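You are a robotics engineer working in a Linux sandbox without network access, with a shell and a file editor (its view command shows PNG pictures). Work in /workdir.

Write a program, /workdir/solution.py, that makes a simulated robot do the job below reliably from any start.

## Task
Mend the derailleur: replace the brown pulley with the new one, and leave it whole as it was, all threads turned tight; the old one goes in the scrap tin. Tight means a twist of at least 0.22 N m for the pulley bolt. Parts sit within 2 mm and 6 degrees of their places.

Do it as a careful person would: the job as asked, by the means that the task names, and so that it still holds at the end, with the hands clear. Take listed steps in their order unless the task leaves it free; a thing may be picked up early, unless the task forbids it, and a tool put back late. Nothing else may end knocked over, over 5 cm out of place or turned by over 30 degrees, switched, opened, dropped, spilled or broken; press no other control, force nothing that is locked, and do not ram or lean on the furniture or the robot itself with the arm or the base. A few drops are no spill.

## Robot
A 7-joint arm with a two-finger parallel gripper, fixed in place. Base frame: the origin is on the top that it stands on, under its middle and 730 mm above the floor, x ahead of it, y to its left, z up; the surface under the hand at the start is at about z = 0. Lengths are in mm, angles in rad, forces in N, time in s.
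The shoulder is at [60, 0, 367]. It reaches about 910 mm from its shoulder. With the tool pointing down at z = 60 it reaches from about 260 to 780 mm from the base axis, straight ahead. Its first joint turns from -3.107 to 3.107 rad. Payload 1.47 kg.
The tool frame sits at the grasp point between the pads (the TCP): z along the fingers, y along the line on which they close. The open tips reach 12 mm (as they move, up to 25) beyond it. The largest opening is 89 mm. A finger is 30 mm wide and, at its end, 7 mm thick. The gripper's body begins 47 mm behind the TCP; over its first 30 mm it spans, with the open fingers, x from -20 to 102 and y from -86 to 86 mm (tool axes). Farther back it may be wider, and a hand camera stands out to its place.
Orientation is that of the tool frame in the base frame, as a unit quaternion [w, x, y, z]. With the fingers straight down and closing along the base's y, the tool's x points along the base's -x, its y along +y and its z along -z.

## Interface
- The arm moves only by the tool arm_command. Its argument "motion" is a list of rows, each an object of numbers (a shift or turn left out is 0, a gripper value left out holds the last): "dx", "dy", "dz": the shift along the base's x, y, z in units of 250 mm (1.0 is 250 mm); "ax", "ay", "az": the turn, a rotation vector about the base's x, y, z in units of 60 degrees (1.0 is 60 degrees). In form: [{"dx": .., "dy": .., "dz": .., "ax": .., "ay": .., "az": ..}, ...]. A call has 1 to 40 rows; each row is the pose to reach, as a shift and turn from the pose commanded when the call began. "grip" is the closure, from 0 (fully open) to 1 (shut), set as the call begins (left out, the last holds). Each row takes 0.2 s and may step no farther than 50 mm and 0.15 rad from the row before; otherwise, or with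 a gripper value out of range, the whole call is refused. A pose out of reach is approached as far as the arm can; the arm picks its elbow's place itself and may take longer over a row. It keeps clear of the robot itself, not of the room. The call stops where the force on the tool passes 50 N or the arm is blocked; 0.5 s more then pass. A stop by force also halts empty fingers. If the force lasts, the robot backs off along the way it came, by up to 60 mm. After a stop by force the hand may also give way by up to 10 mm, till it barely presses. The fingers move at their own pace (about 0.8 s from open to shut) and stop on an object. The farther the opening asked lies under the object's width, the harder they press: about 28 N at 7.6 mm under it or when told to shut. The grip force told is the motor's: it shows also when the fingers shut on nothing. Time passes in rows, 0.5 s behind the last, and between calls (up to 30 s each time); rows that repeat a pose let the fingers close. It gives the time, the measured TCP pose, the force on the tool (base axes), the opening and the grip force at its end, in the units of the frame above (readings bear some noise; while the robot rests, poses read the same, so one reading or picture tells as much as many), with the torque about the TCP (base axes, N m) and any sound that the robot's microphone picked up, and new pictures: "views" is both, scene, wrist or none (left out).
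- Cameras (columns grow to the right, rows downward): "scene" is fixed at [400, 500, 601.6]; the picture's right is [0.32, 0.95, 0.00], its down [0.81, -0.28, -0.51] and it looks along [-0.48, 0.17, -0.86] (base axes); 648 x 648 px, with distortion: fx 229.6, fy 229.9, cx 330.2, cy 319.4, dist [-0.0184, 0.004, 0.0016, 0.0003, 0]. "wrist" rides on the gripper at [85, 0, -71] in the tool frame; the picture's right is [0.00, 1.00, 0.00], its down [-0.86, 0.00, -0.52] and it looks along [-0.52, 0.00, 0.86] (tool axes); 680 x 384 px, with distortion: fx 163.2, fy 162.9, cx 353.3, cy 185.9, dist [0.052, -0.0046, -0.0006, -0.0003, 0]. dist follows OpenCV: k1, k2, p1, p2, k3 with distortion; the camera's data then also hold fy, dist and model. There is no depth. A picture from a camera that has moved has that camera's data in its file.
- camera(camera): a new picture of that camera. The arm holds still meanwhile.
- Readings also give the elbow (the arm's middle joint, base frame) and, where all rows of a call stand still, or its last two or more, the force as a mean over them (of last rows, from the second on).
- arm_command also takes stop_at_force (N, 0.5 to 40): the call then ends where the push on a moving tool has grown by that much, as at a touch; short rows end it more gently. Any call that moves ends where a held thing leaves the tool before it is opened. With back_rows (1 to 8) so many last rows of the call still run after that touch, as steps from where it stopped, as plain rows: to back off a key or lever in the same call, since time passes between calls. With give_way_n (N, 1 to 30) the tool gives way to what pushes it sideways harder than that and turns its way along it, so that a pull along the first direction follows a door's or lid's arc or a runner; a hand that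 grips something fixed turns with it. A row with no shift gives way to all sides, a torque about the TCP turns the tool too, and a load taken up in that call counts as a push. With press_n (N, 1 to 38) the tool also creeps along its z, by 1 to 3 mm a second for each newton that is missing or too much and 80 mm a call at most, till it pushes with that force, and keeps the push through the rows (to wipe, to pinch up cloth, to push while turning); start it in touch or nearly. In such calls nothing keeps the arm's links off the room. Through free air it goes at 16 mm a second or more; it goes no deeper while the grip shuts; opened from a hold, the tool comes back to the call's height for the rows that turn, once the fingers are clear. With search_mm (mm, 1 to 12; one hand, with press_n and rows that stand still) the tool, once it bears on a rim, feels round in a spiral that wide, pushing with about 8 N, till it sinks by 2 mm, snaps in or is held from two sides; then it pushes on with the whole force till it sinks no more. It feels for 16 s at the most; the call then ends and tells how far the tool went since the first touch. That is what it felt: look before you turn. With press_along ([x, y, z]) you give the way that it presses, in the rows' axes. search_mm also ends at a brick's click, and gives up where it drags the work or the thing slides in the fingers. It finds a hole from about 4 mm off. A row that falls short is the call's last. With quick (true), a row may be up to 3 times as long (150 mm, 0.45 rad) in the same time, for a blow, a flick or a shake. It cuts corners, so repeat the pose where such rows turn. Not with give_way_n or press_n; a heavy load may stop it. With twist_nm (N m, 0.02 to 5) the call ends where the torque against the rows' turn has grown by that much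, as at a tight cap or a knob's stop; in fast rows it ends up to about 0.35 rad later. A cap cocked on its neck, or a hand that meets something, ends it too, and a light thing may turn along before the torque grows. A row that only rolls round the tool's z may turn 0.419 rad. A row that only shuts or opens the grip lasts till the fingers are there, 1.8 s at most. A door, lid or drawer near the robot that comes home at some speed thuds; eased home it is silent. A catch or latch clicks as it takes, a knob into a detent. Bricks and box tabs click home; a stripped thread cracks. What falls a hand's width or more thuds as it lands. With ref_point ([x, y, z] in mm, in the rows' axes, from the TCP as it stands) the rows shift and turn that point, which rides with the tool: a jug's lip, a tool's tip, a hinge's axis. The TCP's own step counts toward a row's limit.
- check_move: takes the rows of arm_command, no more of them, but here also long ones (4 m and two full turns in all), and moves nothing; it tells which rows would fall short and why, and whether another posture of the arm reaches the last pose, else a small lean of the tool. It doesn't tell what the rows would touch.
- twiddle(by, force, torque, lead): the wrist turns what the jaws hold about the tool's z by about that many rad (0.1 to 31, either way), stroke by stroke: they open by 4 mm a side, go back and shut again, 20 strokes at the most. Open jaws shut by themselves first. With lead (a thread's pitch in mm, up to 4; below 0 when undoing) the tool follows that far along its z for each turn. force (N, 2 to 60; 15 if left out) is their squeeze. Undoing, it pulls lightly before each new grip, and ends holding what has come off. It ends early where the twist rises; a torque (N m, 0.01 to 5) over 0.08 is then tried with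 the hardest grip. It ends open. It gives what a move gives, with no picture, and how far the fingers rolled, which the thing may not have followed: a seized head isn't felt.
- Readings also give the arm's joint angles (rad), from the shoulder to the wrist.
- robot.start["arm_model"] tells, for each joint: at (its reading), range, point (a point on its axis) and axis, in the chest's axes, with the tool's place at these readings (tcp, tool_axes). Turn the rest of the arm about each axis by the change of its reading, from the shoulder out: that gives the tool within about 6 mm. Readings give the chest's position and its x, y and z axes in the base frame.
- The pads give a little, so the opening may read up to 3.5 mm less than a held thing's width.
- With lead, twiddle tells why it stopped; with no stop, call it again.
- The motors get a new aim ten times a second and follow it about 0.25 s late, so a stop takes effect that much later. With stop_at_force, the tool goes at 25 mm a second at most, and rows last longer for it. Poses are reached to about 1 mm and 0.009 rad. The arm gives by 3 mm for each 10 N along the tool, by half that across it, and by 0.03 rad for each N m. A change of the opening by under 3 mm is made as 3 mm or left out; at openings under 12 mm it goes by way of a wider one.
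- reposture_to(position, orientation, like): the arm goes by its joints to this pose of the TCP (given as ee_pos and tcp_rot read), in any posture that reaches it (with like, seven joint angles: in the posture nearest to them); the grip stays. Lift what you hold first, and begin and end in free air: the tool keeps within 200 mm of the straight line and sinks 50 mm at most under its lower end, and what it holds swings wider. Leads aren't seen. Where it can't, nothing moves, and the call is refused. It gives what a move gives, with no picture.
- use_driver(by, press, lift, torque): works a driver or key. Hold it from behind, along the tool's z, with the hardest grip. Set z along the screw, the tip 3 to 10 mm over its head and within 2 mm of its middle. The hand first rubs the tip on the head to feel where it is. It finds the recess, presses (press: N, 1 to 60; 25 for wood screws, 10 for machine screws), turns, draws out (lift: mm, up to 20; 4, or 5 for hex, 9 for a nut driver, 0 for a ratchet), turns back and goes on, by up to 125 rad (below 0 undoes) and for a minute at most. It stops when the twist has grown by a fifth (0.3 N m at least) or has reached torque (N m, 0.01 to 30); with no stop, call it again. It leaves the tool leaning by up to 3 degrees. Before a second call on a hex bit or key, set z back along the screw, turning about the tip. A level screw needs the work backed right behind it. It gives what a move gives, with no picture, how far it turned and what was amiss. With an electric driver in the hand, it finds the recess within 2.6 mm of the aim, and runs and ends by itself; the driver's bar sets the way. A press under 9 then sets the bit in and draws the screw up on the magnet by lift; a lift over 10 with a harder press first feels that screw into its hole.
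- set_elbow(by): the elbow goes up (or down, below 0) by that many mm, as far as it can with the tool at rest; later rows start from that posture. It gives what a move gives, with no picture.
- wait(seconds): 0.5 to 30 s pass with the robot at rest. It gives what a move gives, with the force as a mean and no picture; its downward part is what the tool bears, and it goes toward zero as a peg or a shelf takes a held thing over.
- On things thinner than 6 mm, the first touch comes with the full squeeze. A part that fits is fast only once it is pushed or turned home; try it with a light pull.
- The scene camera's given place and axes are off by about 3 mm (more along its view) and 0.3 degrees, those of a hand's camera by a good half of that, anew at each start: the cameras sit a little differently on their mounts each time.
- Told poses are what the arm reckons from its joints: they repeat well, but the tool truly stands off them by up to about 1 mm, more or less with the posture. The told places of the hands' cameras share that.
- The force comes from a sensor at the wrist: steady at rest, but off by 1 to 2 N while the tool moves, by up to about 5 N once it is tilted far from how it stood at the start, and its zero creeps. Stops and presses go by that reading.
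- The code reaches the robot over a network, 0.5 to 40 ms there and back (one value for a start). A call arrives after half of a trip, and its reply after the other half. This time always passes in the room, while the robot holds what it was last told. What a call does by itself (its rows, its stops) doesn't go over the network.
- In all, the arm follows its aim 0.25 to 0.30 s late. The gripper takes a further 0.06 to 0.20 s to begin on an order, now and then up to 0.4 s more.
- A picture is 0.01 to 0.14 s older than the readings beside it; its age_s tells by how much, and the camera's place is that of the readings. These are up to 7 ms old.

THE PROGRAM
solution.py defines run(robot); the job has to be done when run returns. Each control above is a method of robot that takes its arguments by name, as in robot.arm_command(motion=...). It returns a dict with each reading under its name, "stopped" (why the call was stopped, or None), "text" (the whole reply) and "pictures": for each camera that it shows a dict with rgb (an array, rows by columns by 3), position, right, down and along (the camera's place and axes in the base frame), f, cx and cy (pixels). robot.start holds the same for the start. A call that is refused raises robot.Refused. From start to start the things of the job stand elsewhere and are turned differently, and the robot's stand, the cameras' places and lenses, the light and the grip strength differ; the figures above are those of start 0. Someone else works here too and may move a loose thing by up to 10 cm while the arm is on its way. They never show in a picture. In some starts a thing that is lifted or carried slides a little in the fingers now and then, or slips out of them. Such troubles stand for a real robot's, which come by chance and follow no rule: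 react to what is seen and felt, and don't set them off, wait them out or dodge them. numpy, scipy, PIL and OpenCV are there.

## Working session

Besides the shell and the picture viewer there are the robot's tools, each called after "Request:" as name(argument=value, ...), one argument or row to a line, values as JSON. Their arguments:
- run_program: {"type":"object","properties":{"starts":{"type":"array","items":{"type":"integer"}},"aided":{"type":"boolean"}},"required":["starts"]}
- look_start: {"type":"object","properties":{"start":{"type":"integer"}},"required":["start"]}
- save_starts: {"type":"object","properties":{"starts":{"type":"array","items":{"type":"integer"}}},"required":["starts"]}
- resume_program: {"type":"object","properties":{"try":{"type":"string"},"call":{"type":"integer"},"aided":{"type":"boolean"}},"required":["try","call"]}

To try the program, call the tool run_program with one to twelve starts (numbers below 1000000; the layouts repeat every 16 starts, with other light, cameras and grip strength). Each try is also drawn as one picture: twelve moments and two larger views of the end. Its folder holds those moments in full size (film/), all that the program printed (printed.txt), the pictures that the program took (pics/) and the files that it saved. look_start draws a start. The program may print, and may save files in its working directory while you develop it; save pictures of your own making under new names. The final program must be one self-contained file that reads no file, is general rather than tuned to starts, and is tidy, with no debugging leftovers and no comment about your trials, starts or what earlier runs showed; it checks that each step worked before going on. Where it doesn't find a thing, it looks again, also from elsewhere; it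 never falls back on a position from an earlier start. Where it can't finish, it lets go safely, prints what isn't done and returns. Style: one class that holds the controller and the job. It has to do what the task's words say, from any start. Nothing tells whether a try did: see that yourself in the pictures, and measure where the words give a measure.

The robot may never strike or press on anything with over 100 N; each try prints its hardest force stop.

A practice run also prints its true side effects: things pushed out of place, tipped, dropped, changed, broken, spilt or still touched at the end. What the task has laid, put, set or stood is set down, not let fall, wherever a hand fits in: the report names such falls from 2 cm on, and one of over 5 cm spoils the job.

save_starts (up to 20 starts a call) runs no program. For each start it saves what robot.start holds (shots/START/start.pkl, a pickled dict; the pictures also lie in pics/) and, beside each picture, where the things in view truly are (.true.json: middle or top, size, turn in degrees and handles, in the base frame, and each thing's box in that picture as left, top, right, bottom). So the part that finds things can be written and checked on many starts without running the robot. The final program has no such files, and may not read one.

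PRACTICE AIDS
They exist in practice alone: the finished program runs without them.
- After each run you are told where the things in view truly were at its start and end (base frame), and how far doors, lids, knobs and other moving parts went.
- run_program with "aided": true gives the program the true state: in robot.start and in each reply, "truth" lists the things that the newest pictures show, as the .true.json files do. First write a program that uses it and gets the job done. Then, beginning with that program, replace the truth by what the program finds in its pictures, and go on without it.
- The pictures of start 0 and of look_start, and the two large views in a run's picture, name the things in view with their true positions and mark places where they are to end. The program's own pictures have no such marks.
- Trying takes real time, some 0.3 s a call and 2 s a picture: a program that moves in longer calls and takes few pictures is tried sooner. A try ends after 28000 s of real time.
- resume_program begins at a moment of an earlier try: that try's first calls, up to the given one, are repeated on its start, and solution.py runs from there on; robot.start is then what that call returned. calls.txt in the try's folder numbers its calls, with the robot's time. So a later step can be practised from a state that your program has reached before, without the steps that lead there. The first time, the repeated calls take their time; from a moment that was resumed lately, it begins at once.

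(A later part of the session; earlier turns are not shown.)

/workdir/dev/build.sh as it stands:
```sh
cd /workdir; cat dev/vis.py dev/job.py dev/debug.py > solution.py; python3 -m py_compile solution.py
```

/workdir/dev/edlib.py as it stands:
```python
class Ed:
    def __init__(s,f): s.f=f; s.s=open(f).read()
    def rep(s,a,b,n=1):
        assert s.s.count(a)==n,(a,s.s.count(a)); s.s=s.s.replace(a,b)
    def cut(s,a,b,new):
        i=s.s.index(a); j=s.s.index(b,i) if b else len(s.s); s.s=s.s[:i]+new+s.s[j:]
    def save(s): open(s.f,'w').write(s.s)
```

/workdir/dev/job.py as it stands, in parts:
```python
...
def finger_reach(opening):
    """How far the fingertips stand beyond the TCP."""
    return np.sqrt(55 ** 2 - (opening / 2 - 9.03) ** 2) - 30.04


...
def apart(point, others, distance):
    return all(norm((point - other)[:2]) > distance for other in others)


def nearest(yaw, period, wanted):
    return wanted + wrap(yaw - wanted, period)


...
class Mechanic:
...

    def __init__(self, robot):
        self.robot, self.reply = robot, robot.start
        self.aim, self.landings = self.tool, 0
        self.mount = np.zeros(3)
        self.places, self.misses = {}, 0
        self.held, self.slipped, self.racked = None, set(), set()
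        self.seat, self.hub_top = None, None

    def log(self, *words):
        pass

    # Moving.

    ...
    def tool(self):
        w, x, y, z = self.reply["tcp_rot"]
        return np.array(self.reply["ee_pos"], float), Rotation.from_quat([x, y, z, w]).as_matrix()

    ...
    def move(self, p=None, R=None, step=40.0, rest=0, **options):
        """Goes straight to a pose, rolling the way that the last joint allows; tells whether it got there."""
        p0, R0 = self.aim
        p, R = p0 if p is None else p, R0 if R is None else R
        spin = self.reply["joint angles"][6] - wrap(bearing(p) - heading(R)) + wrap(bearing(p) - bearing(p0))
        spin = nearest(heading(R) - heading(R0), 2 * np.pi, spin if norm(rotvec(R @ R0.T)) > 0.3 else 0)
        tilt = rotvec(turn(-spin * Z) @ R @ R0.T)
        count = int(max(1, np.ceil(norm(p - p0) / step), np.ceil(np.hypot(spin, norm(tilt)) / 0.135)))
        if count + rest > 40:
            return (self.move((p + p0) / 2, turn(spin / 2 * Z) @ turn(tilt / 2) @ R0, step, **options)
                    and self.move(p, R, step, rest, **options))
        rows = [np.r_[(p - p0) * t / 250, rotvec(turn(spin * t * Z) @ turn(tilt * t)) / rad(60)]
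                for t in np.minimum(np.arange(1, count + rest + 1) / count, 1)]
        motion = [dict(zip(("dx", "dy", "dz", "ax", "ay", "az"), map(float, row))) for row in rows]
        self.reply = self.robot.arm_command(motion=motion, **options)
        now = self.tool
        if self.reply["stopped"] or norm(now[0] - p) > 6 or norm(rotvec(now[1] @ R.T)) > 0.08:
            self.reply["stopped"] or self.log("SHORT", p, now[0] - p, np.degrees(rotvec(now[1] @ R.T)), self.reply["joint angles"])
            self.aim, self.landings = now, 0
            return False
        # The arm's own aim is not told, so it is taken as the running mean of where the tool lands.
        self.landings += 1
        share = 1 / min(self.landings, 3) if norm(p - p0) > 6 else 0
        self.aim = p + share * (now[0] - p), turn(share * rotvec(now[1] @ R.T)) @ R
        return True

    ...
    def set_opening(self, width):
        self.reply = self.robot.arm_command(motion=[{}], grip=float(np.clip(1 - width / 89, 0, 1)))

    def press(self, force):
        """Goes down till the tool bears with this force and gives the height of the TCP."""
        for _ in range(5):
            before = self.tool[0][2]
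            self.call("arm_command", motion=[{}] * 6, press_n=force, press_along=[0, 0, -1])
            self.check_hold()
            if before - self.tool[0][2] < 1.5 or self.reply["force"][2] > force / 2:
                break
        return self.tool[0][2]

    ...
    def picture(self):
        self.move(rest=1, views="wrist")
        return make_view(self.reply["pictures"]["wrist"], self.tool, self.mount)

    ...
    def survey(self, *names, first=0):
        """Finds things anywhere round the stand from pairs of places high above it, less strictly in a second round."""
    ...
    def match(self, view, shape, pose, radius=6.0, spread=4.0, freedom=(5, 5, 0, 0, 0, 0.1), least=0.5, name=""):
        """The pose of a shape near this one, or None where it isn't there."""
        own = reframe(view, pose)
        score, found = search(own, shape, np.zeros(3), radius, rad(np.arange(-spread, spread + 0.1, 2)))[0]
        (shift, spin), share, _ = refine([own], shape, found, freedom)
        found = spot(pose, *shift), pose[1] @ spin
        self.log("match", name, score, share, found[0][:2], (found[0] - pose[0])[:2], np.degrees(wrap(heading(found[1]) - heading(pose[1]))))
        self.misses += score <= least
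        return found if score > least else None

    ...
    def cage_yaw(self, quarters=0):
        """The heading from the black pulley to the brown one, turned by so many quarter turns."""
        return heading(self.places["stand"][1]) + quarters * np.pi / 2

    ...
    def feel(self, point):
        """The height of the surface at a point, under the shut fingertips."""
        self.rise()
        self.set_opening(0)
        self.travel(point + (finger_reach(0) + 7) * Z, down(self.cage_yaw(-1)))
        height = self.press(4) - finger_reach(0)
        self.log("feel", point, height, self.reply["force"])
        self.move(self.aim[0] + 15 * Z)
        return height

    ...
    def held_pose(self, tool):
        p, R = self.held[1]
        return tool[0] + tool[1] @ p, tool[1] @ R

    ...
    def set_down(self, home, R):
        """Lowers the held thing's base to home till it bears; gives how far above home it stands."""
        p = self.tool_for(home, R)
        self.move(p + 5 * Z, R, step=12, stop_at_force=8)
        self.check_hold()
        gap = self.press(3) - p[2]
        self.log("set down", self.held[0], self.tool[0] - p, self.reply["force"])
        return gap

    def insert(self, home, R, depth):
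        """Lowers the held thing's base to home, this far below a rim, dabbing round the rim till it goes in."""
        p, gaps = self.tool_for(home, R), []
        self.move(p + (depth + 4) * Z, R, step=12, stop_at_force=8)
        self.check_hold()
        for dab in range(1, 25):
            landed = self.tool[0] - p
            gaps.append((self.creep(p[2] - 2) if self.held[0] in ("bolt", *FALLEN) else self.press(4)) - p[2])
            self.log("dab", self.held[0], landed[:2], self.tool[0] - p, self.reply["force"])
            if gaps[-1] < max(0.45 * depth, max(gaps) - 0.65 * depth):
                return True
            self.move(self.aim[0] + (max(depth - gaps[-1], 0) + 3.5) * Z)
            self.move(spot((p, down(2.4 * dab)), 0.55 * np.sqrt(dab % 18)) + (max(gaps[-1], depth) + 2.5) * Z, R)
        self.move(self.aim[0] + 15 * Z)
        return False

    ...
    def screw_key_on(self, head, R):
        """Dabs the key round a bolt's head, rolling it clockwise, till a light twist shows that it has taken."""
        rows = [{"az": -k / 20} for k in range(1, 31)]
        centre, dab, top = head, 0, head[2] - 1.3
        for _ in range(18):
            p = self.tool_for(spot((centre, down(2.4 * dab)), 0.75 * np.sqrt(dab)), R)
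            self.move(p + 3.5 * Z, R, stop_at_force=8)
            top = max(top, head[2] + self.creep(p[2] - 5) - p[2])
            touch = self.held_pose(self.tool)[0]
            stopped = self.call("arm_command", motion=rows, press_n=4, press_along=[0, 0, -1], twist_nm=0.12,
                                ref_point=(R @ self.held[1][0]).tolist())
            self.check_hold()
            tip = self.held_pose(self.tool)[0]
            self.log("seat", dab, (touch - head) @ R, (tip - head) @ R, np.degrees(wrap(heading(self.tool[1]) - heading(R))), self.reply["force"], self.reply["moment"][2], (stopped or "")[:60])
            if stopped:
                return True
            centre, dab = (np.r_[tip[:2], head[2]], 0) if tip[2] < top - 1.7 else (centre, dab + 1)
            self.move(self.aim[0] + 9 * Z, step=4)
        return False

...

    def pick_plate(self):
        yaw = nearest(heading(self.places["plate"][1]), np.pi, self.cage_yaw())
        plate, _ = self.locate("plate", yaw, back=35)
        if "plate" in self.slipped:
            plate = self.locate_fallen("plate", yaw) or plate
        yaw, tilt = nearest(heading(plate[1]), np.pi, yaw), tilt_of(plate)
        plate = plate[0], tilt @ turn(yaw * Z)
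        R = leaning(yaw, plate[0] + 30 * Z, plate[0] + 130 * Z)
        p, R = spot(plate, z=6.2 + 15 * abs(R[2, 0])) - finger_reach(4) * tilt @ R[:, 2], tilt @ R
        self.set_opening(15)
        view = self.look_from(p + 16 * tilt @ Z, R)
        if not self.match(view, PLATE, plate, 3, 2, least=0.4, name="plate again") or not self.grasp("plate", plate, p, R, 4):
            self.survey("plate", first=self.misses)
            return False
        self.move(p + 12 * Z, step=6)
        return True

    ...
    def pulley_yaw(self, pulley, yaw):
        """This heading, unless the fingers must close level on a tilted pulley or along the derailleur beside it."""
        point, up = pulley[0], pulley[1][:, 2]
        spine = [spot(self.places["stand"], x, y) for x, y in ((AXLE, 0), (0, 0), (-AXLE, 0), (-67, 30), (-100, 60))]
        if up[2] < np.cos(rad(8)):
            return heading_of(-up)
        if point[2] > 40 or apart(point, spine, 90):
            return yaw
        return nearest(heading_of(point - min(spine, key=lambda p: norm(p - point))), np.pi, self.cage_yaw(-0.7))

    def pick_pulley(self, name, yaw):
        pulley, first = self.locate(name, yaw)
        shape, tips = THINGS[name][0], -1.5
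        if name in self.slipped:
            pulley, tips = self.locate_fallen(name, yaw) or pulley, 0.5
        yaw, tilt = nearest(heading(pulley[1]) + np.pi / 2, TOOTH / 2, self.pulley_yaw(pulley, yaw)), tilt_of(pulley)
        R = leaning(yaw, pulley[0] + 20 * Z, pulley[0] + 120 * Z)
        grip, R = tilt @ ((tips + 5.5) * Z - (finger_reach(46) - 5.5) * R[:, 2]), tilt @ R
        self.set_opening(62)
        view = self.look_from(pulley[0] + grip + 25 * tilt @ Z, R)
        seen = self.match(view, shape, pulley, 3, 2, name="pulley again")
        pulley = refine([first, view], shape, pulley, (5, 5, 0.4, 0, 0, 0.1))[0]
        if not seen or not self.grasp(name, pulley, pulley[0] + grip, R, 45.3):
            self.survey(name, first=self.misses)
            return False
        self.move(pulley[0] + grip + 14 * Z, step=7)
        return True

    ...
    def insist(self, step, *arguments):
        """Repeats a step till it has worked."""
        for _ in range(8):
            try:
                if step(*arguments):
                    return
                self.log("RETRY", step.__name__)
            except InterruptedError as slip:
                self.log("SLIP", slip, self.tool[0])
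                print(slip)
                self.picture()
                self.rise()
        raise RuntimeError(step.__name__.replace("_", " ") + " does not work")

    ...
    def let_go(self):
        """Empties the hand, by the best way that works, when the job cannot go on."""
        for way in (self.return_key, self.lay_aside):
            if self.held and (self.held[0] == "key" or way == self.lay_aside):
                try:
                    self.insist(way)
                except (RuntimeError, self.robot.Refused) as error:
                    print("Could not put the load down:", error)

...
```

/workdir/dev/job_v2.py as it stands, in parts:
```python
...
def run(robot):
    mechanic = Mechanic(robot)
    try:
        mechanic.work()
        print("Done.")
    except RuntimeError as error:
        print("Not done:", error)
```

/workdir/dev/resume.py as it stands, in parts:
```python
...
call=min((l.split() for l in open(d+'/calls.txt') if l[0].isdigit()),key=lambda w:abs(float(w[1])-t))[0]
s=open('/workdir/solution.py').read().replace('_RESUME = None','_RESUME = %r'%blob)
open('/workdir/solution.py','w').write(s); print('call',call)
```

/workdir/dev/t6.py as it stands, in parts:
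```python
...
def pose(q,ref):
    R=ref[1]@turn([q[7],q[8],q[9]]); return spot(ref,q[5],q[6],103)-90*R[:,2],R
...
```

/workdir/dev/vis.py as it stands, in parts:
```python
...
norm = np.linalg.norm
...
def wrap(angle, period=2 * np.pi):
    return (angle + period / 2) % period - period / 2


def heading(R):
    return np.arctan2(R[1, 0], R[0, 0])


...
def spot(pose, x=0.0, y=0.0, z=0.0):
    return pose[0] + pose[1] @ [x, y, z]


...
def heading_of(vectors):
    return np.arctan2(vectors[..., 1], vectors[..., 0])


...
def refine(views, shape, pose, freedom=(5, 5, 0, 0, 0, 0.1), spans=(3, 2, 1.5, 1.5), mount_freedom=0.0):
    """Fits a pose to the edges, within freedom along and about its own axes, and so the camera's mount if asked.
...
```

```bash
cd /workdir; cat > /tmp/ed.py <<'E'
import sys; sys.path.insert(0,'dev')
from edlib import Ed
j=Ed('dev/job.py')
j.rep('''        if point[2] > 40 or apart(point, spine, 90):
            return yaw
        return nearest(heading_of(point - min(spine, key=lambda p: norm(p - point))), np.pi, self.cage_yaw(-0.7))
''','''        if point[2] > 40:
            return yaw
        if apart(point, spine, 90):
            return nearest(yaw + self.misses, np.pi, yaw)
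        return nearest(heading_of(point - min(spine, key=lambda p: norm(p - point))), np.pi, self.cage_yaw(-0.7))
''')
j.rep('''        """This heading, unless the fingers must close level on a tilted pulley or along the derailleur beside it."""''',
'''        """A heading near this one, unless the fingers must close level on a tilted pulley or along the derailleur."""''')
j.rep('''            self.survey(name, first=self.misses)
            return False
''','''            return self.look_again(name)
''')
j.rep('''            self.survey("plate", first=self.misses)
            return False
''','''            return self.look_again("plate")
''')
j.rep('''    def pick_plate(self):''','''    def look_again(self, name):
        """Looks for a part anew after a failed pick."""
        self.misses += 1
        self.survey(name, first=self.misses)
        return False

    def pick_plate(self):''')
j.rep('''            except InterruptedError as slip:
                self.log("SLIP", slip, self.tool[0])
                print(slip)
                self.picture()
''','''            except (InterruptedError, self.robot.Refused) as mishap:
                self.log("SLIP", mishap, self.tool[0])
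                print("Trying again:", mishap)
                self.picture()
''')
j.rep('except (RuntimeError, self.robot.Refused) as error:\n                    print("Could','except RuntimeError as error:\n                    print("Could')
j.rep('''            self.log("seat", dab, (touch - head) @ R,''','''            self.log("seat", dab, top - head[2],''')
j.rep('''            touch = self.held_pose(self.tool)[0]
''','')
j.rep('''            landed = self.tool[0] - p
''','')
j.rep('landed[:2], ','')
j.rep('''        before = self.tool
        self.set_opening(0)
        self.log("grasp", name, before[0] - p, ''','''        self.set_opening(0)
        self.log("grasp", name, ''')
j.rep('''(shift, spin), share, _ = refine([own], shape, found, freedom)
        found = spot(pose, *shift), pose[1] @ spin
        self.log("match", name, score, share, found[0][:2], (found[0] - pose[0])[:2], np.degrees(wrap(heading(found[1]) - heading(pose[1]))))
        self.misses += score <= least
        return found if score > least else None''','''shift, spin = refine([own], shape, found, freedom)[0]
        self.log("match", name, score, spot(pose, *shift)[:2], shift[:2], np.degrees(heading(spin)))
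        self.misses += score <= least
        return (spot(pose, *shift), pose[1] @ spin) if score > least else None''')
j.rep('''        height = self.press(4) - finger_reach(0)
''','''        height = self.press(4) - finger_reach(0)
''')
j.rep('''        gap = self.press(3) - p[2]
        self.log("set down", self.held[0], self.tool[0] - p, self.reply["force"])
        return gap
''','''        return self.press(3) - p[2]
''')
j.save()
E
python3 /tmp/ed.py; cat > dev/final.py <<'E'
import re,ast,sys
head=open('/workdir/dev/head.txt').read()
s=head+open('/workdir/dev/vis.py').read()+open('/workdir/dev/job.py').read()
s=s.replace('    def log(self, *words):\n        pass\n\n','')
s=''.join(l for l in s.splitlines(True) if 'self.log(' not in l)
s=re.sub(r',\s*name=("[^"]*"|name)\)',')',s)
assert 'name=' not in s
open(sys.argv[1] if len(sys.argv)>1 else '/workdir/solution.py','w').write(s)
t=ast.parse(s)
for f in ast.walk(t):
    if isinstance(f,ast.FunctionDef):
        st={n.id for n in ast.walk(f) if isinstance(n,ast.Name) and isinstance(n.ctx,ast.Store)}|{a.arg for a in f.args.args}
        ld={n.id for n in ast.walk(f) if isinstance(n,ast.Name) and isinstance(n.ctx,ast.Load)}
        if st-ld-{'_','self'}: print('unused in',f.name,st-ld-{'_','self'})
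        if len(re.findall(r'\b%s\b'%f.name,s))<2 and f.name not in('run','__init__'): print('unused def',f.name)
for n in t.body:
    if isinstance(n,ast.Assign):
        for m in ast.walk(n.targets[0]):
            if isinstance(m,ast.Name) and len(re.findall(r'\b%s\b'%m.id,s))<2: print('unused const',m.id)
for i,l in enumerate(s.split('\n'),1):
    if len(l)>120: print(i,len(l),l.strip()[:400])
print(s.count('\n'),'lines')
E
cat > dev/head.txt <<'E'
"""Replaces the brown pulley of a clamped derailleur.

Parts are found by fitting their outlines to the hand camera's pictures, and are seated and checked by touch.
Lengths are in mm. The stand's frame has its x from the black pulley to the brown one and its y toward the robot.
"""

E
python3 dev/final.py /tmp/final.py
```

```text
unused in search {'score'}
232 122 np.add.at(kernel, (cells[mine, 1] + k, cells[mine, 0] + k), wave(angles[mine] * (1 if tint.any() else 2)))
261 135 offset = steps[pick[1]] + np.clip(0.125 * (before - after)[pick] / np.minimum((before - 2 * here + after)[pick], -1e-6), -0.2, 0.2)
278 127 points, slopes, offset, weight = measure_edges(dict(view, eye=view["eye"] + tool @ total[6:]), shape, (p, R), span)
531 144 score, pose = search(view, STAND, spot(rough, -25, 17.5) - R @ [-25, 17.5, 0], 12, heading(R) + rad(np.arange(-6, 7, 2)))[0]
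711 124 pose = refine(views, shape, pose, (8, 8, 10, 0.02 if name in FALLEN else 0.3, 0.25, 0.1), (5, 5, 3, 2, 1.5, 1.5))[0]
715 123 """Feels down round a lying thing and takes it, at the first of these places along the fingertips that has room."""
727 122 """Lays a fallen thing where there is room behind it, and takes it again with the hand leaning over from there."""
1150 132 self.insist(self.pick_pulley, "new pulley", yaw + np.clip(wrap(bearing(self.places["new pulley"][0]) - yaw), -0.4, 0.4))
1152 133 R = min((cage[1] @ turn(k * TOOTH * Z) @ self.held[1][1].T for k in range(11)), key=lambda R: abs(wrap(heading(R) - wanted)))
1156 125 if not self.match(view, STAND, self.places["stand"], 3, 2) or not self.insert(spot(cage, AXLE, 0, SEAT + 0.3), R, 2):
1233 lines
```

```bash
cd /workdir; ls; ls dev; cat dev/final.py; cat dev/head.txt; python3 dev/final.py /tmp/final_try.py; wc /tmp/final_try.py
```

```text
__pycache__
dev
log.txt
pics
runs
shots
solution.py
start0
v
base.py
build.sh
cal.pkl
cal.py
cal2.pkl
data.py
debug.py
edlib.py
exp.py
exp_drop.py
final.py
geo.py
head.txt
job.py
job_v2.py
job_v3.py
job_v4.py
job_v5.py
job_v6.py
lg.sh
mkdrop.sh
mont.py
resume.py
rk.sh
slides.py
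solution_037.py
sum.py
t1.py
t10.py
t11.py
t12.py
t13.py
t14.py
t15.py
t16.py
t17.py
t18.py
t19.py
t2.py
t20.py
t21.py
t22.py
t23.py
t24.py
t3.py
t4.py
t5.py
t6.py
t7.py
t8.py
t9.py
tr.py
vis.py
vis_v2.py
vis_v3.py
vis_v4.py
vis_v5.py
vis_v6.py
zoom.py
import re,ast,sys
head=open('/workdir/dev/head.txt').read()
s=head+open('/workdir/dev/vis.py').read()+open('/workdir/dev/job.py').read()
s=s.replace('    def log(self, *words):\n        pass\n\n','')
s=''.join(l for l in s.splitlines(True) if 'self.log(' not in l)
s=re.sub(r',\s*name=("[^"]*"|name)\)',')',s)
assert 'name=' not in s
open(sys.argv[1] if len(sys.argv)>1 else '/workdir/solution.py','w').write(s)
t=ast.parse(s)
for f in ast.walk(t):
    if isinstance(f,ast.FunctionDef):
        st={n.id for n in ast.walk(f) if isinstance(n,ast.Name) and isinstance(n.ctx,ast.Store)}|{a.arg for a in f.args.args}
        ld={n.id for n in ast.walk(f) if isinstance(n,ast.Name) and isinstance(n.ctx,ast.Load)}
        if st-ld-{'_','self'}: print('unused in',f.name,st-ld-{'_','self'})
        if len(re.findall(r'\b%s\b'%f.name,s))<2 and f.name not in('run','__init__'): print('unused def',f.name)
for n in t.body:
    if isinstance(n,ast.Assign):
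        for m in ast.walk(n.targets[0]):
            if isinstance(m,ast.Name) and len(re.findall(r'\b%s\b'%m.id,s))<2: print('unused const',m.id)
for i,l in enumerate(s.split('\n'),1):
    if len(l)>120: print(i,len(l),l.strip()[:400])
print(s.count('\n'),'lines')
"""Replaces the brown pulley of a clamped derailleur.

Parts are found by fitting their outlines to the hand camera's pictures, and are seated and checked by touch.
Lengths are in mm. The stand's frame has its x from the black pulley to the brown one and its y toward the robot.
"""

unused in search {'score'}
232 122 np.add.at(kernel, (cells[mine, 1] + k, cells[mine, 0] + k), wave(angles[mine] * (1 if tint.any() else 2)))
261 135 offset = steps[pick[1]] + np.clip(0.125 * (before - after)[pick] / np.minimum((before - 2 * here + after)[pick], -1e-6), -0.2, 0.2)
278 127 points, slopes, offset, weight = measure_edges(dict(view, eye=view["eye"] + tool @ total[6:]), shape, (p, R), span)
531 144 score, pose = search(view, STAND, spot(rough, -25, 17.5) - R @ [-25, 17.5, 0], 12, heading(R) + rad(np.arange(-6, 7, 2)))[0]
711 124 pose = refine(views, shape, pose, (8, 8, 10, 0.02 if name in FALLEN else 0.3, 0.25, 0.1), (5, 5, 3, 2, 1.5, 1.5))[0]
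715 123 """Feels down round a lying thing and takes it, at the first of these places along the fingertips that has room."""
727 122 """Lays a fallen thing where there is room behind it, and takes it again with the hand leaning over from there."""
1150 132 self.insist(self.pick_pulley, "new pulley", yaw + np.clip(wrap(bearing(self.places["new pulley"][0]) - yaw), -0.4, 0.4))
1152 133 R = min((cage[1] @ turn(k * TOOTH * Z) @ self.held[1][1].T for k in range(11)), key=lambda R: abs(wrap(heading(R) - wanted)))
1156 125 if not self.match(view, STAND, self.places["stand"], 3, 2) or not self.insert(spot(cage, AXLE, 0, SEAT + 0.3), R, 2):
1233 lines
 1233  7312 58654 /tmp/final_try.py
```

```bash
cd /workdir; sed -n 1,420p /tmp/final_try.py
```

```text
"""Replaces the brown pulley of a clamped derailleur.

Parts are found by fitting their outlines to the hand camera's pictures, and are seated and checked by touch.
Lengths are in mm. The stand's frame has its x from the black pulley to the brown one and its y toward the robot.
"""

import cv2
import numpy as np
from scipy.spatial.transform import Rotation

X, Y, Z = np.eye(3)
rad = np.radians
norm = np.linalg.norm


# Geometry. A pose is a pair (position, rotation matrix) in the base frame.

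def unit(a):
    return a / np.maximum(norm(a, axis=-1, keepdims=True), 1e-9)


def turn(vector):
    return Rotation.from_rotvec(vector).as_matrix()


def rotvec(matrix):
    return Rotation.from_matrix(matrix).as_rotvec()


def wrap(angle, period=2 * np.pi):
    return (angle + period / 2) % period - period / 2


def heading(R):
    return np.arctan2(R[1, 0], R[0, 0])


def down(yaw):
    """The tool pointing straight down with its x along this heading."""
    return turn(yaw * Z) @ np.diag([1.0, -1.0, -1.0])


def spot(pose, x=0.0, y=0.0, z=0.0):
    return pose[0] + pose[1] @ [x, y, z]


def levelled(pose):
    return pose[0], turn(heading(pose[1]) * Z)


def tilt_of(pose):
    return pose[1] @ levelled(pose)[1].T


# Outlines. Each row is a point on the rim of an upright prism: x, y, top, its outward normal (3),
# the bottom (seen instead of the top on the camera's side) and the tint (3) that fades outward.

ANY, DARK = np.zeros(3), np.full(3, -0.58)
BLUE, RED, GREEN = np.array([-0.75, 0, 0.75]), np.array([0.75, -0.75, 0]), np.array([-0.45, 0.85, -0.4])
YELLOW, BROWN = np.array([0.45, 0.35, -0.8]), np.array([0.75, 0, -0.75])


def outline(xy, normals, top, bottom, tint):
    n = np.ones((len(xy), 1))
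    return np.hstack([xy, n * top, unit(np.array(normals, float)), n * 0, n * bottom, n * tint, n * 0])


def rounded(shape, radius):
    return shape + radius * np.eye(11)[10]


def circle(x, radius, top, bottom, tint, arc=(0, 360)):
    n = max(5, int(radius * rad(arc[1] - arc[0]) / 1.2))
    angles = rad(arc[0] + (np.arange(n) + 0.5) / n * (arc[1] - arc[0]))
    rays = np.column_stack([np.cos(angles), np.sin(angles)])
    return outline([x, 0] + radius * rays, rays, top, bottom, tint)


def line(a, b, top, bottom, tint):
    a, b = np.array(a, float), np.array(b, float)
    n = max(4, int(norm(b - a) / 2.5))
    points = a + np.outer((np.arange(n) + 0.5) / n, b - a)
    return outline(points, np.tile((b - a)[::-1] * [1, -1], (n, 1)), top, bottom, tint)


def rectangle(x0, x1, y0, y1, top, bottom, tint, corner=3):
    sides = (((x0 + corner, y0), (x1 - corner, y0)), ((x1, y0 + corner), (x1, y1 - corner)),
             ((x1 - corner, y1), (x0 + corner, y1)), ((x0, y1 - corner), (x0, y0 + corner)))
    return np.vstack([line(a, b, top, bottom, tint) for a, b in sides])


def teeth(tint):
    """The rim of an eleven-tooth pulley."""
    phase, radius, slant = np.array([(-0.16, 21.2, -50), (0.16, 21.2, 50), (0.33, 19.3, 28), (0.5, 18.8, 0),
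                                     (0.67, 19.3, -28)]).T
    angles = ((np.arange(11)[:, None] + phase) * TOOTH).ravel()
    facing = angles + np.tile(rad(slant), 11)
    return outline(np.tile(radius, 11)[:, None] * np.column_stack([np.cos(angles), np.sin(angles)]),
                   np.column_stack([np.cos(facing), np.sin(facing)]), 5.6, 4.5, tint)


def flanks(radius, low, high):
    """The sides of a dark rod as the hand's camera sees it in the hand."""
    return np.vstack([outline([[0, side * radius]], [[0, side]], z, z, DARK)
                      for z in np.linspace(low, high, 5) for side in (-1, 1)])


def shifted(shape, x=0.0, z=0.0):
    return shape + [x, 0, z, 0, 0, 0, z, 0, 0, 0, 0]


TOOTH = 2 * np.pi / 11
BOARD, SEAT, PLATE_SEAT, AXLE = 9.0, 64.0, 70.0, 34.0
BOLT_TIGHT, BOLT_LOOSE, HEAD_TOP, PITCH = 61.0, 64.4, 80.0, 0.8
STAND = rectangle(-115, 65, -40, 75, 19, 15, BLUE)
PLATE_RIM = np.vstack([circle(AXLE, 14, 5, 5, ANY, (-130, 130)), circle(-AXLE, 14, 5, 5, ANY, (50, 310)),
                       line((20, 9), (-20, 9), 5, np.nan, ANY), line((-20, -9), (20, -9), 5, np.nan, ANY)])
PLATE = np.vstack([PLATE_RIM] + [circle(x, 2.3, 5, 5, DARK) for x in (AXLE, -AXLE)] * 2)
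HEAD = circle(0, 4, 19, 14, DARK)
SEATED_PLATE = shifted(PLATE_RIM, z=PLATE_SEAT)
CAGE = np.vstack([SEATED_PLATE, shifted(HEAD, AXLE, BOLT_TIGHT), shifted(HEAD, -AXLE, BOLT_TIGHT)])
EMPTY_SEAT = circle(AXLE, 17, SEAT, SEAT - 1, -BLUE, (-140, 140))
HUBS = np.vstack([circle(AXLE, 8, 71.8, 71, -RED), circle(-AXLE, 8, 71.8, 71.8, -DARK)])
NEW_PULLEY = np.vstack([teeth(RED), circle(0, 8, 7.8, 6, -RED)])
OLD_PULLEY = np.vstack([teeth(BROWN), circle(0, 8, 7.8, 6, -BROWN)])
HANDLE = rounded(rectangle(-30, 30, -4, 4, 86, 76, YELLOW, 1), 4)
FALLEN_KEY = np.vstack([rounded(rectangle(-5, 5, -30, 30, 12, 4, YELLOW, 1), 4),
                        line((25, -2.6), (75, -2.6), 7, 7, DARK), line((75, 2.6), (25, 2.6), 7, 7, DARK)])
FALLEN_BOLT = np.vstack([line((-2, -4), (2, -4), 4.3, 4.3, DARK), line((2, 4), (-2, 4), 4.3, 4.3, DARK),
                         line((-2.7, 2), (-2.7, -2), 7, 1.5, DARK), line((16.3, -1), (16.3, 1), 3.5, 1, DARK),
                         *[line((5, -2.1), (15, -2.1), 3, 3, DARK), line((15, 2.1), (5, 2.1), 3, 3, DARK)] * 2])
BLOCK = rectangle(-20, 20, -20, 20, 43.5, 12, BROWN)
RACK = rectangle(-39.6, 39.6, -13.6, 13.6, 19, 12, BROWN)
TIN = rectangle(-54.5, 54.5, -42.5, 42.5, 24.5, 4.5, GREEN, 10)
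HELD_BOLT = np.vstack([flanks(2.1, 2, 8)] + [circle(0, 3.6, 19, 19, DARK, (125, 235))] * 2)
HELD_PLATE = circle(AXLE, 14, 5, 5, ANY, (-130, 130))
HANDLE_END = rounded(line((30, -4), (30, 4), 86, 76, ANY), 4)
KEY_TIP = np.vstack([flanks(2.1, 1, 9), circle(0, 2.1, 0, 0, DARK, (-50, 50))])


# Pictures.

def project(view, points):
    q = (np.asarray(points, float) - view["eye"]) @ view["axes"]
    x, y = np.moveaxis(np.clip(q[..., :2] / np.maximum(q[..., 2:], 1.0), -2.6, 2.6), -1, 0)
    k1, k2, p1, p2, k3 = view["dist"]
    r2 = np.minimum(x * x + y * y, 6.5)
    gain = 1 + r2 * (k1 + r2 * (k2 + r2 * k3))
    return np.stack([view["f"] * (x * gain + 2 * p1 * x * y + p2 * (r2 + 2 * x * x)) + view["cx"],
                     view["fy"] * (y * gain + p1 * (r2 + 2 * y * y) + 2 * p2 * x * y) + view["cy"]], -1)


def inside(view, pixels):
    return np.all((pixels > 3) & (pixels < np.array(view["rgb"].shape[1::-1]) - 4), -1)


def sample(image, pixels):
    return cv2.remap(image, pixels.astype(np.float32), None, cv2.INTER_CUBIC, borderMode=cv2.BORDER_REPLICATE)


def make_view(picture, tool, mount):
    """A picture with its camera's true place, and its colours as linear light and as logarithms."""
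    level = picture["rgb"].astype(np.float32) / np.float32(np.median(picture["rgb"]))
    return dict(picture, tool=tool, eye=np.array(picture["position"]) + tool[1] @ mount,
                axes=np.array([picture["right"], picture["down"], picture["along"]]).T,
                light=cv2.GaussianBlur(level ** 2.2, (0, 0), 0.6),
                log=np.log(cv2.GaussianBlur(level, (0, 0), 0.7) + 0.15))


def reframe(view, pose):
    """The same view with its camera told in the frame of this pose."""
    return dict(view, eye=(view["eye"] - pose[0]) @ pose[1], axes=pose[1].T @ view["axes"])


def plan(view, centre, half, scale):
    """The level plane through centre as seen from above: log colours, where they are seen, and the points."""
    steps = np.arange(-half, half + 1) * scale
    points = centre + steps[None, :, None] * X + steps[:, None, None] * Y
    pixels = project(view, points)
    return sample(view["log"], pixels), inside(view, pixels), points


def silhouette(view, shape, pose):
    """The outline's points, normals and tints as this camera would see them."""
    p, R = pose
    eye, points, normals = (view["eye"] - p) @ R, shape[:, :3].copy(), shape[:, 3:6]
    near = np.sum((eye - points) * normals, 1) > 0
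    points[near, 2] = shape[near, 6]
    points += shape[:, 10:] * unit(np.cross(np.cross(Z, normals), eye - points))
    keep = np.isfinite(points[:, 2])
    return points[keep] @ R.T + p, normals[keep] @ R.T, shape[keep, 7:10]


def edge_field(log, seen, tint, blur):
    """Two maps that agree with an outline's normals where it lies on edges of this tint."""
    log = cv2.GaussianBlur(log, (0, 0), blur)
    gx, gy = (-cv2.Sobel(log, -1, *order) / 8 for order in ((1, 0), (0, 1)))
    if tint.any():
        a, b = gx @ tint, gy @ tint
        size = np.hypot(a, b)
        size = np.hypot(size, 2.5 * np.percentile(size[seen], 35) + 0.012)
    else:
        a, b = np.sum(gx * gx - gy * gy, 2), np.sum(2 * gx * gy, 2)
        size = np.sum(gx * gx + gy * gy, 2)
        size = size + (2 * np.sqrt(np.percentile(size[seen], 25)) + 0.008) ** 2
    return [(m * seen / size).astype(np.float32) for m in (a, b)]


def search(view, shape, near, radius, yaws, count=1):
    """The best places for an upright shape round near, as (score, pose); a full match scores about 0.9."""
    extent = norm(shape[:, :2], axis=1).max()
    scale = float(np.clip(max(extent / 40, radius / 170), 0.5, 2.5))
    level = near + np.median(shape[:, 2]) * Z
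    kernels = []
    for yaw in yaws:
        points, normals, tints = silhouette(view, shape, (near, turn(yaw * Z)))
        rays = points - view["eye"]
        flat = view["eye"] + rays * ((level - view["eye"])[2] / rays[:, 2:])
        kernels.append((np.rint((flat - level)[:, :2] / scale).astype(int), heading_of(normals), tints))
    k = max(np.abs(cells).max() for cells, _, _ in kernels)
    half = int(radius / scale) + 1
    log, seen, points = plan(view, level, half + k, scale)
    if seen.sum() < 50:
        return [(0.0, (near, turn(yaws[0] * Z)))]
    fields = [(tint, edge_field(log, seen, tint, 1.0)) for tint in np.unique(shape[:, 7:10], axis=0)]
    scores = np.zeros((len(yaws), 2 * half + 1, 2 * half + 1), np.float32)
    for score, (cells, angles, tints) in zip(scores, kernels):
        for tint, maps in fields:
            mine = np.all(tints == tint, 1)
            for field, wave in zip(maps, (np.cos, np.sin)):
                kernel = np.zeros((2 * k + 1, 2 * k + 1), np.float32)
                np.add.at(kernel, (cells[mine, 1] + k, cells[mine, 0] + k), wave(angles[mine] * (1 if tint.any() else 2)))
                score += cv2.matchTemplate(field, kernel, cv2.TM_CCORR) / len(cells)
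    places = points[k:-k, k:-k] + near - level
    best, found = scores.max(0), []
    for _ in range(count):
        i, j = np.unravel_index(np.argmax(best), best.shape)
        found.append((float(best[i, j]), (places[i, j], turn(yaws[np.argmax(scores[:, i, j])] * Z))))
        best[norm(places - places[i, j], axis=2) < extent] = -1
    return found


def heading_of(vectors):
    return np.arctan2(vectors[..., 1], vectors[..., 0])


def measure_edges(view, shape, pose, span):
    """For each outline point: where it is, how its pixel moves with it, the way to the nearest edge and its weight."""
    points, normals, tints = silhouette(view, shape, pose)
    at = project(view, points)
    out = unit(project(view, points + 0.2 * np.cross(pose[1][:, 2], normals)) - at)[:, ::-1] * [1, -1]
    out *= np.sign(np.sum(out * (project(view, points + 0.2 * normals) - at), 1))[:, None]
    steps = np.arange(-span - 0.75, span + 0.76, 0.25)
    coarse = span > 2
    profile = sample(view["log" if coarse else "light"], at[:, None] + steps[None, :, None] * out[:, None])
    fall, steps = profile[:, :-4] - profile[:, 4:], steps[3:-3]
    strength = np.where(tints.any(1)[:, None], np.einsum("nsc,nc->ns", fall, tints), norm(fall, axis=2))
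    before, here, after = strength[:, :-2], strength[:, 1:-1], strength[:, 2:]
    peaks = np.where((here >= before) & (here > after), np.maximum(here, 0), 0)
    pick = np.arange(len(at)), np.argmax(peaks * np.exp(-0.5 * (steps / span) ** 2), 1)
    offset = steps[pick[1]] + np.clip(0.125 * (before - after)[pick] / np.minimum((before - 2 * here + after)[pick], -1e-6), -0.2, 0.2)
    contrast = peaks[pick] * (3 if coarse else 1 / (profile.mean((1, 2)) + 0.15))
    slopes = np.column_stack([np.sum((project(view, points + 0.1 * e) - at) * out, 1) / 0.1 for e in np.eye(3)])
    return points, slopes, offset, inside(view, at) * contrast ** 2 / (contrast ** 2 + 0.15 ** 2)


def refine(views, shape, pose, freedom=(5, 5, 0, 0, 0, 0.1), spans=(3, 2, 1.5, 1.5), mount_freedom=0.0):
    """Fits a pose to the edges, within freedom along and about its own axes, and so the camera's mount if asked.

    Gives the pose, the share of the outline that lies on edges and the mount's shift."""
    p, R = pose
    prior = np.diag(1 / np.maximum(np.r_[freedom, [mount_freedom] * 3], 1e-5) ** 2)
    total = np.zeros(9)
    for span in spans:
        rows, offsets, weights = [], [], []
        for view in views:
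            tool = view["tool"][1]
            points, slopes, offset, weight = measure_edges(dict(view, eye=view["eye"] + tool @ total[6:]), shape, (p, R), span)
            rows.append(np.hstack([slopes @ R, np.cross(points - p, slopes) @ R, -slopes @ tool]))
            offsets.append(offset)
            weights.append(weight)
        A, b, w = np.vstack(rows), np.concatenate(offsets), np.concatenate(weights)
        step = np.zeros(9)
        for _ in range(6):
            trust = w / (1 + ((b - A @ step) / (0.3 * span)) ** 2) / 0.6 ** 2
            step = np.linalg.solve(A.T @ (A * trust[:, None]) + prior, A.T @ (trust * b) - prior @ total)
        p, R, total = p + R @ step[:3], R @ turn(step[3:6]), total + step
    return (p, R), float(np.mean((w > 0.3) & (np.abs(b - A @ step) < 0.7))), total[6:]


def free_place(view, wanted, axis, clearance):
    """The nearest place to wanted where the bare board lies clear on both sides of a stroke of +-axis, or None."""
    log, seen, points = plan(view, wanted, 70, 2.0)
    log = cv2.GaussianBlur(log, (0, 0), 1.5)
    hue = log - log.mean(2, keepdims=True)
    grey = seen & (norm(hue, axis=2) < 0.25)
    if not grey.any():
        return None
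    bare = (seen & (norm(hue - np.median(hue[grey], 0), axis=2) < 0.08)
            & (np.abs(log[..., 1] - np.median(log[grey, 1])) < 0.5))
    room = 2.0 * cv2.distanceTransform(np.pad(bare[1:-1, 1:-1], 1).astype(np.uint8), cv2.DIST_L2, 5)
    fits = np.all([np.roll(room, np.rint(t * axis[1::-1] / 2).astype(int), (0, 1)) > clearance
                   for t in (-1, -0.5, 0, 0.5, 1)], 0)
    return min(points[fits], key=lambda p: norm(p - wanted)) if fits.any() else None


def bolt_likeness(view, pose):
    """How well the picture correlates with a dark bolt at this pose."""
    log, _, points = plan(view, spot(pose, z=9.5), 28, 0.8)
    rays = unit(points - view["eye"])
    gap = np.min([norm(np.cross(spot(pose, z=z) - view["eye"], rays), axis=2) - (4.1 if z > 14 else 2.1)
                  for z in (2, 4, 6, 8, 10, 12, 16)], 0)
    return np.corrcoef(np.tanh(gap[gap < 4.5]), log.mean(2)[gap < 4.5])[0, 1]


# The arm.

SHOULDER = np.array([60.0, 0.0, 367.0])
CLEAR = 112.0
TIGHT = 0.35


def finger_reach(opening):
    """How far the fingertips stand beyond the TCP."""
    return np.sqrt(55 ** 2 - (opening / 2 - 9.03) ** 2) - 30.04


def bearing(p):
    return heading_of(p - SHOULDER)


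def stretch(p, R):
    """The distance from the shoulder to the wrist with the tool at this pose."""
    out = unit((p - SHOULDER) * [1, 1, 0])
    return norm(p - 247 * R[:, 2] - 76 * unit(out - (out @ R[:, 2]) * R[:, 2]) - SHOULDER)


def leaning(yaw, *points):
    """The tool at this heading, leaning just enough to reach all the points, if possible about its closing line."""
    closing, across = down(yaw)[:, 1], down(bearing(points[0]))[:, 1]
    for axis in (closing * np.copysign(1, closing @ across), across):
        for lean in rad(np.arange(0, 31)):
            R = turn(lean * axis) @ down(yaw)
            if all(stretch(p, R) < 630 for p in points):
                return R
    raise RuntimeError("a place is out of reach")


def apart(point, others, distance):
    return all(norm((point - other)[:2]) > distance for other in others)


def nearest(yaw, period, wanted):
    return wanted + wrap(yaw - wanted, period)


# Things to find: outline, heights at which it may rest, turn after which it looks the same, least score from afar.
THINGS = {
    "stand": (STAND, [0], 2 * np.pi, 0.6),
    "key": (HANDLE, [13], np.pi, 0.8),
    "fallen key": (FALLEN_KEY, [BOARD], 2 * np.pi, 0.75),
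    "fallen bolt": (FALLEN_BOLT, [BOARD, 19, 75], 2 * np.pi, 0.68),
    "bolt": (HEAD, [BOARD, 19, 75], 0.1, 0.68),
    "block": (BLOCK, [0], np.pi / 2, 0.65),
    "rack": (RACK, [0], np.pi, 0.75),
    "tin": (TIN, [BOARD], np.pi, 0.65),
    "new pulley": (NEW_PULLEY, [19, BOARD, SEAT], TOOTH, 0.52),
    "old pulley": (OLD_PULLEY, [BOARD, 19, SEAT], TOOTH, 0.47),
    "plate": (PLATE, [BOARD, 19, PLATE_SEAT], np.pi, 0.57),
}

# Fallen things: where the tip lies, the shaft's dip, the grips (along, up, width) from above and from behind,
# and the hand's lean in the second.
FALLEN = {
    "fallen key": ((81, 0, 8), 0, (36, 3.5, 4.2), (0, 1.7, 68.3), rad(45)),
    "fallen bolt": ((16.3, 0, 2), rad(8.5), (0, 0, 8), (0.7, 0, 8), rad(55)),
}


def tip_pose(name, pose):
    """The pose of a key's or bolt's tip, with z along its shaft."""
    if name not in FALLEN:
        return pose
    tip, dip = FALLEN[name][:2]
    return spot(pose, *tip), pose[1] @ turn((dip - np.pi / 2) * Y)


class Mechanic:
    """Replaces the derailleur's brown pulley."""

    def __init__(self, robot):
        self.robot, self.reply = robot, robot.start
        self.aim, self.landings = self.tool, 0
        self.mount = np.zeros(3)
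        self.places, self.misses = {}, 0
        self.held, self.slipped, self.racked = None, set(), set()
        self.seat, self.hub_top = None, None

    # Moving.

    @property
    def tool(self):
        w, x, y, z = self.reply["tcp_rot"]
        return np.array(self.reply["ee_pos"], float), Rotation.from_quat([x, y, z, w]).as_matrix()

    def call(self, control, **arguments):
        """Runs a control that leaves the tool where it sees fit; gives why it stopped."""
        self.reply = getattr(self.robot, control)(**arguments)
        self.aim, self.landings = self.tool, 0
        return self.reply["stopped"]

    def move(self, p=None, R=None, step=40.0, rest=0, **options):
        """Goes straight to a pose, rolling the way that the last joint allows; tells whether it got there."""
        p0, R0 = self.aim
        p, R = p0 if p is None else p, R0 if R is None else R
        spin = self.reply["joint angles"][6] - wrap(bearing(p) - heading(R)) + wrap(bearing(p) - bearing(p0))
        spin = nearest(heading(R) - heading(R0), 2 * np.pi, spin if norm(rotvec(R @ R0.T)) > 0.3 else 0)
        tilt = rotvec(turn(-spin * Z) @ R @ R0.T)
        count = int(max(1, np.ceil(norm(p - p0) / step), np.ceil(np.hypot(spin, norm(tilt)) / 0.135)))
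        if count + rest > 40:
```

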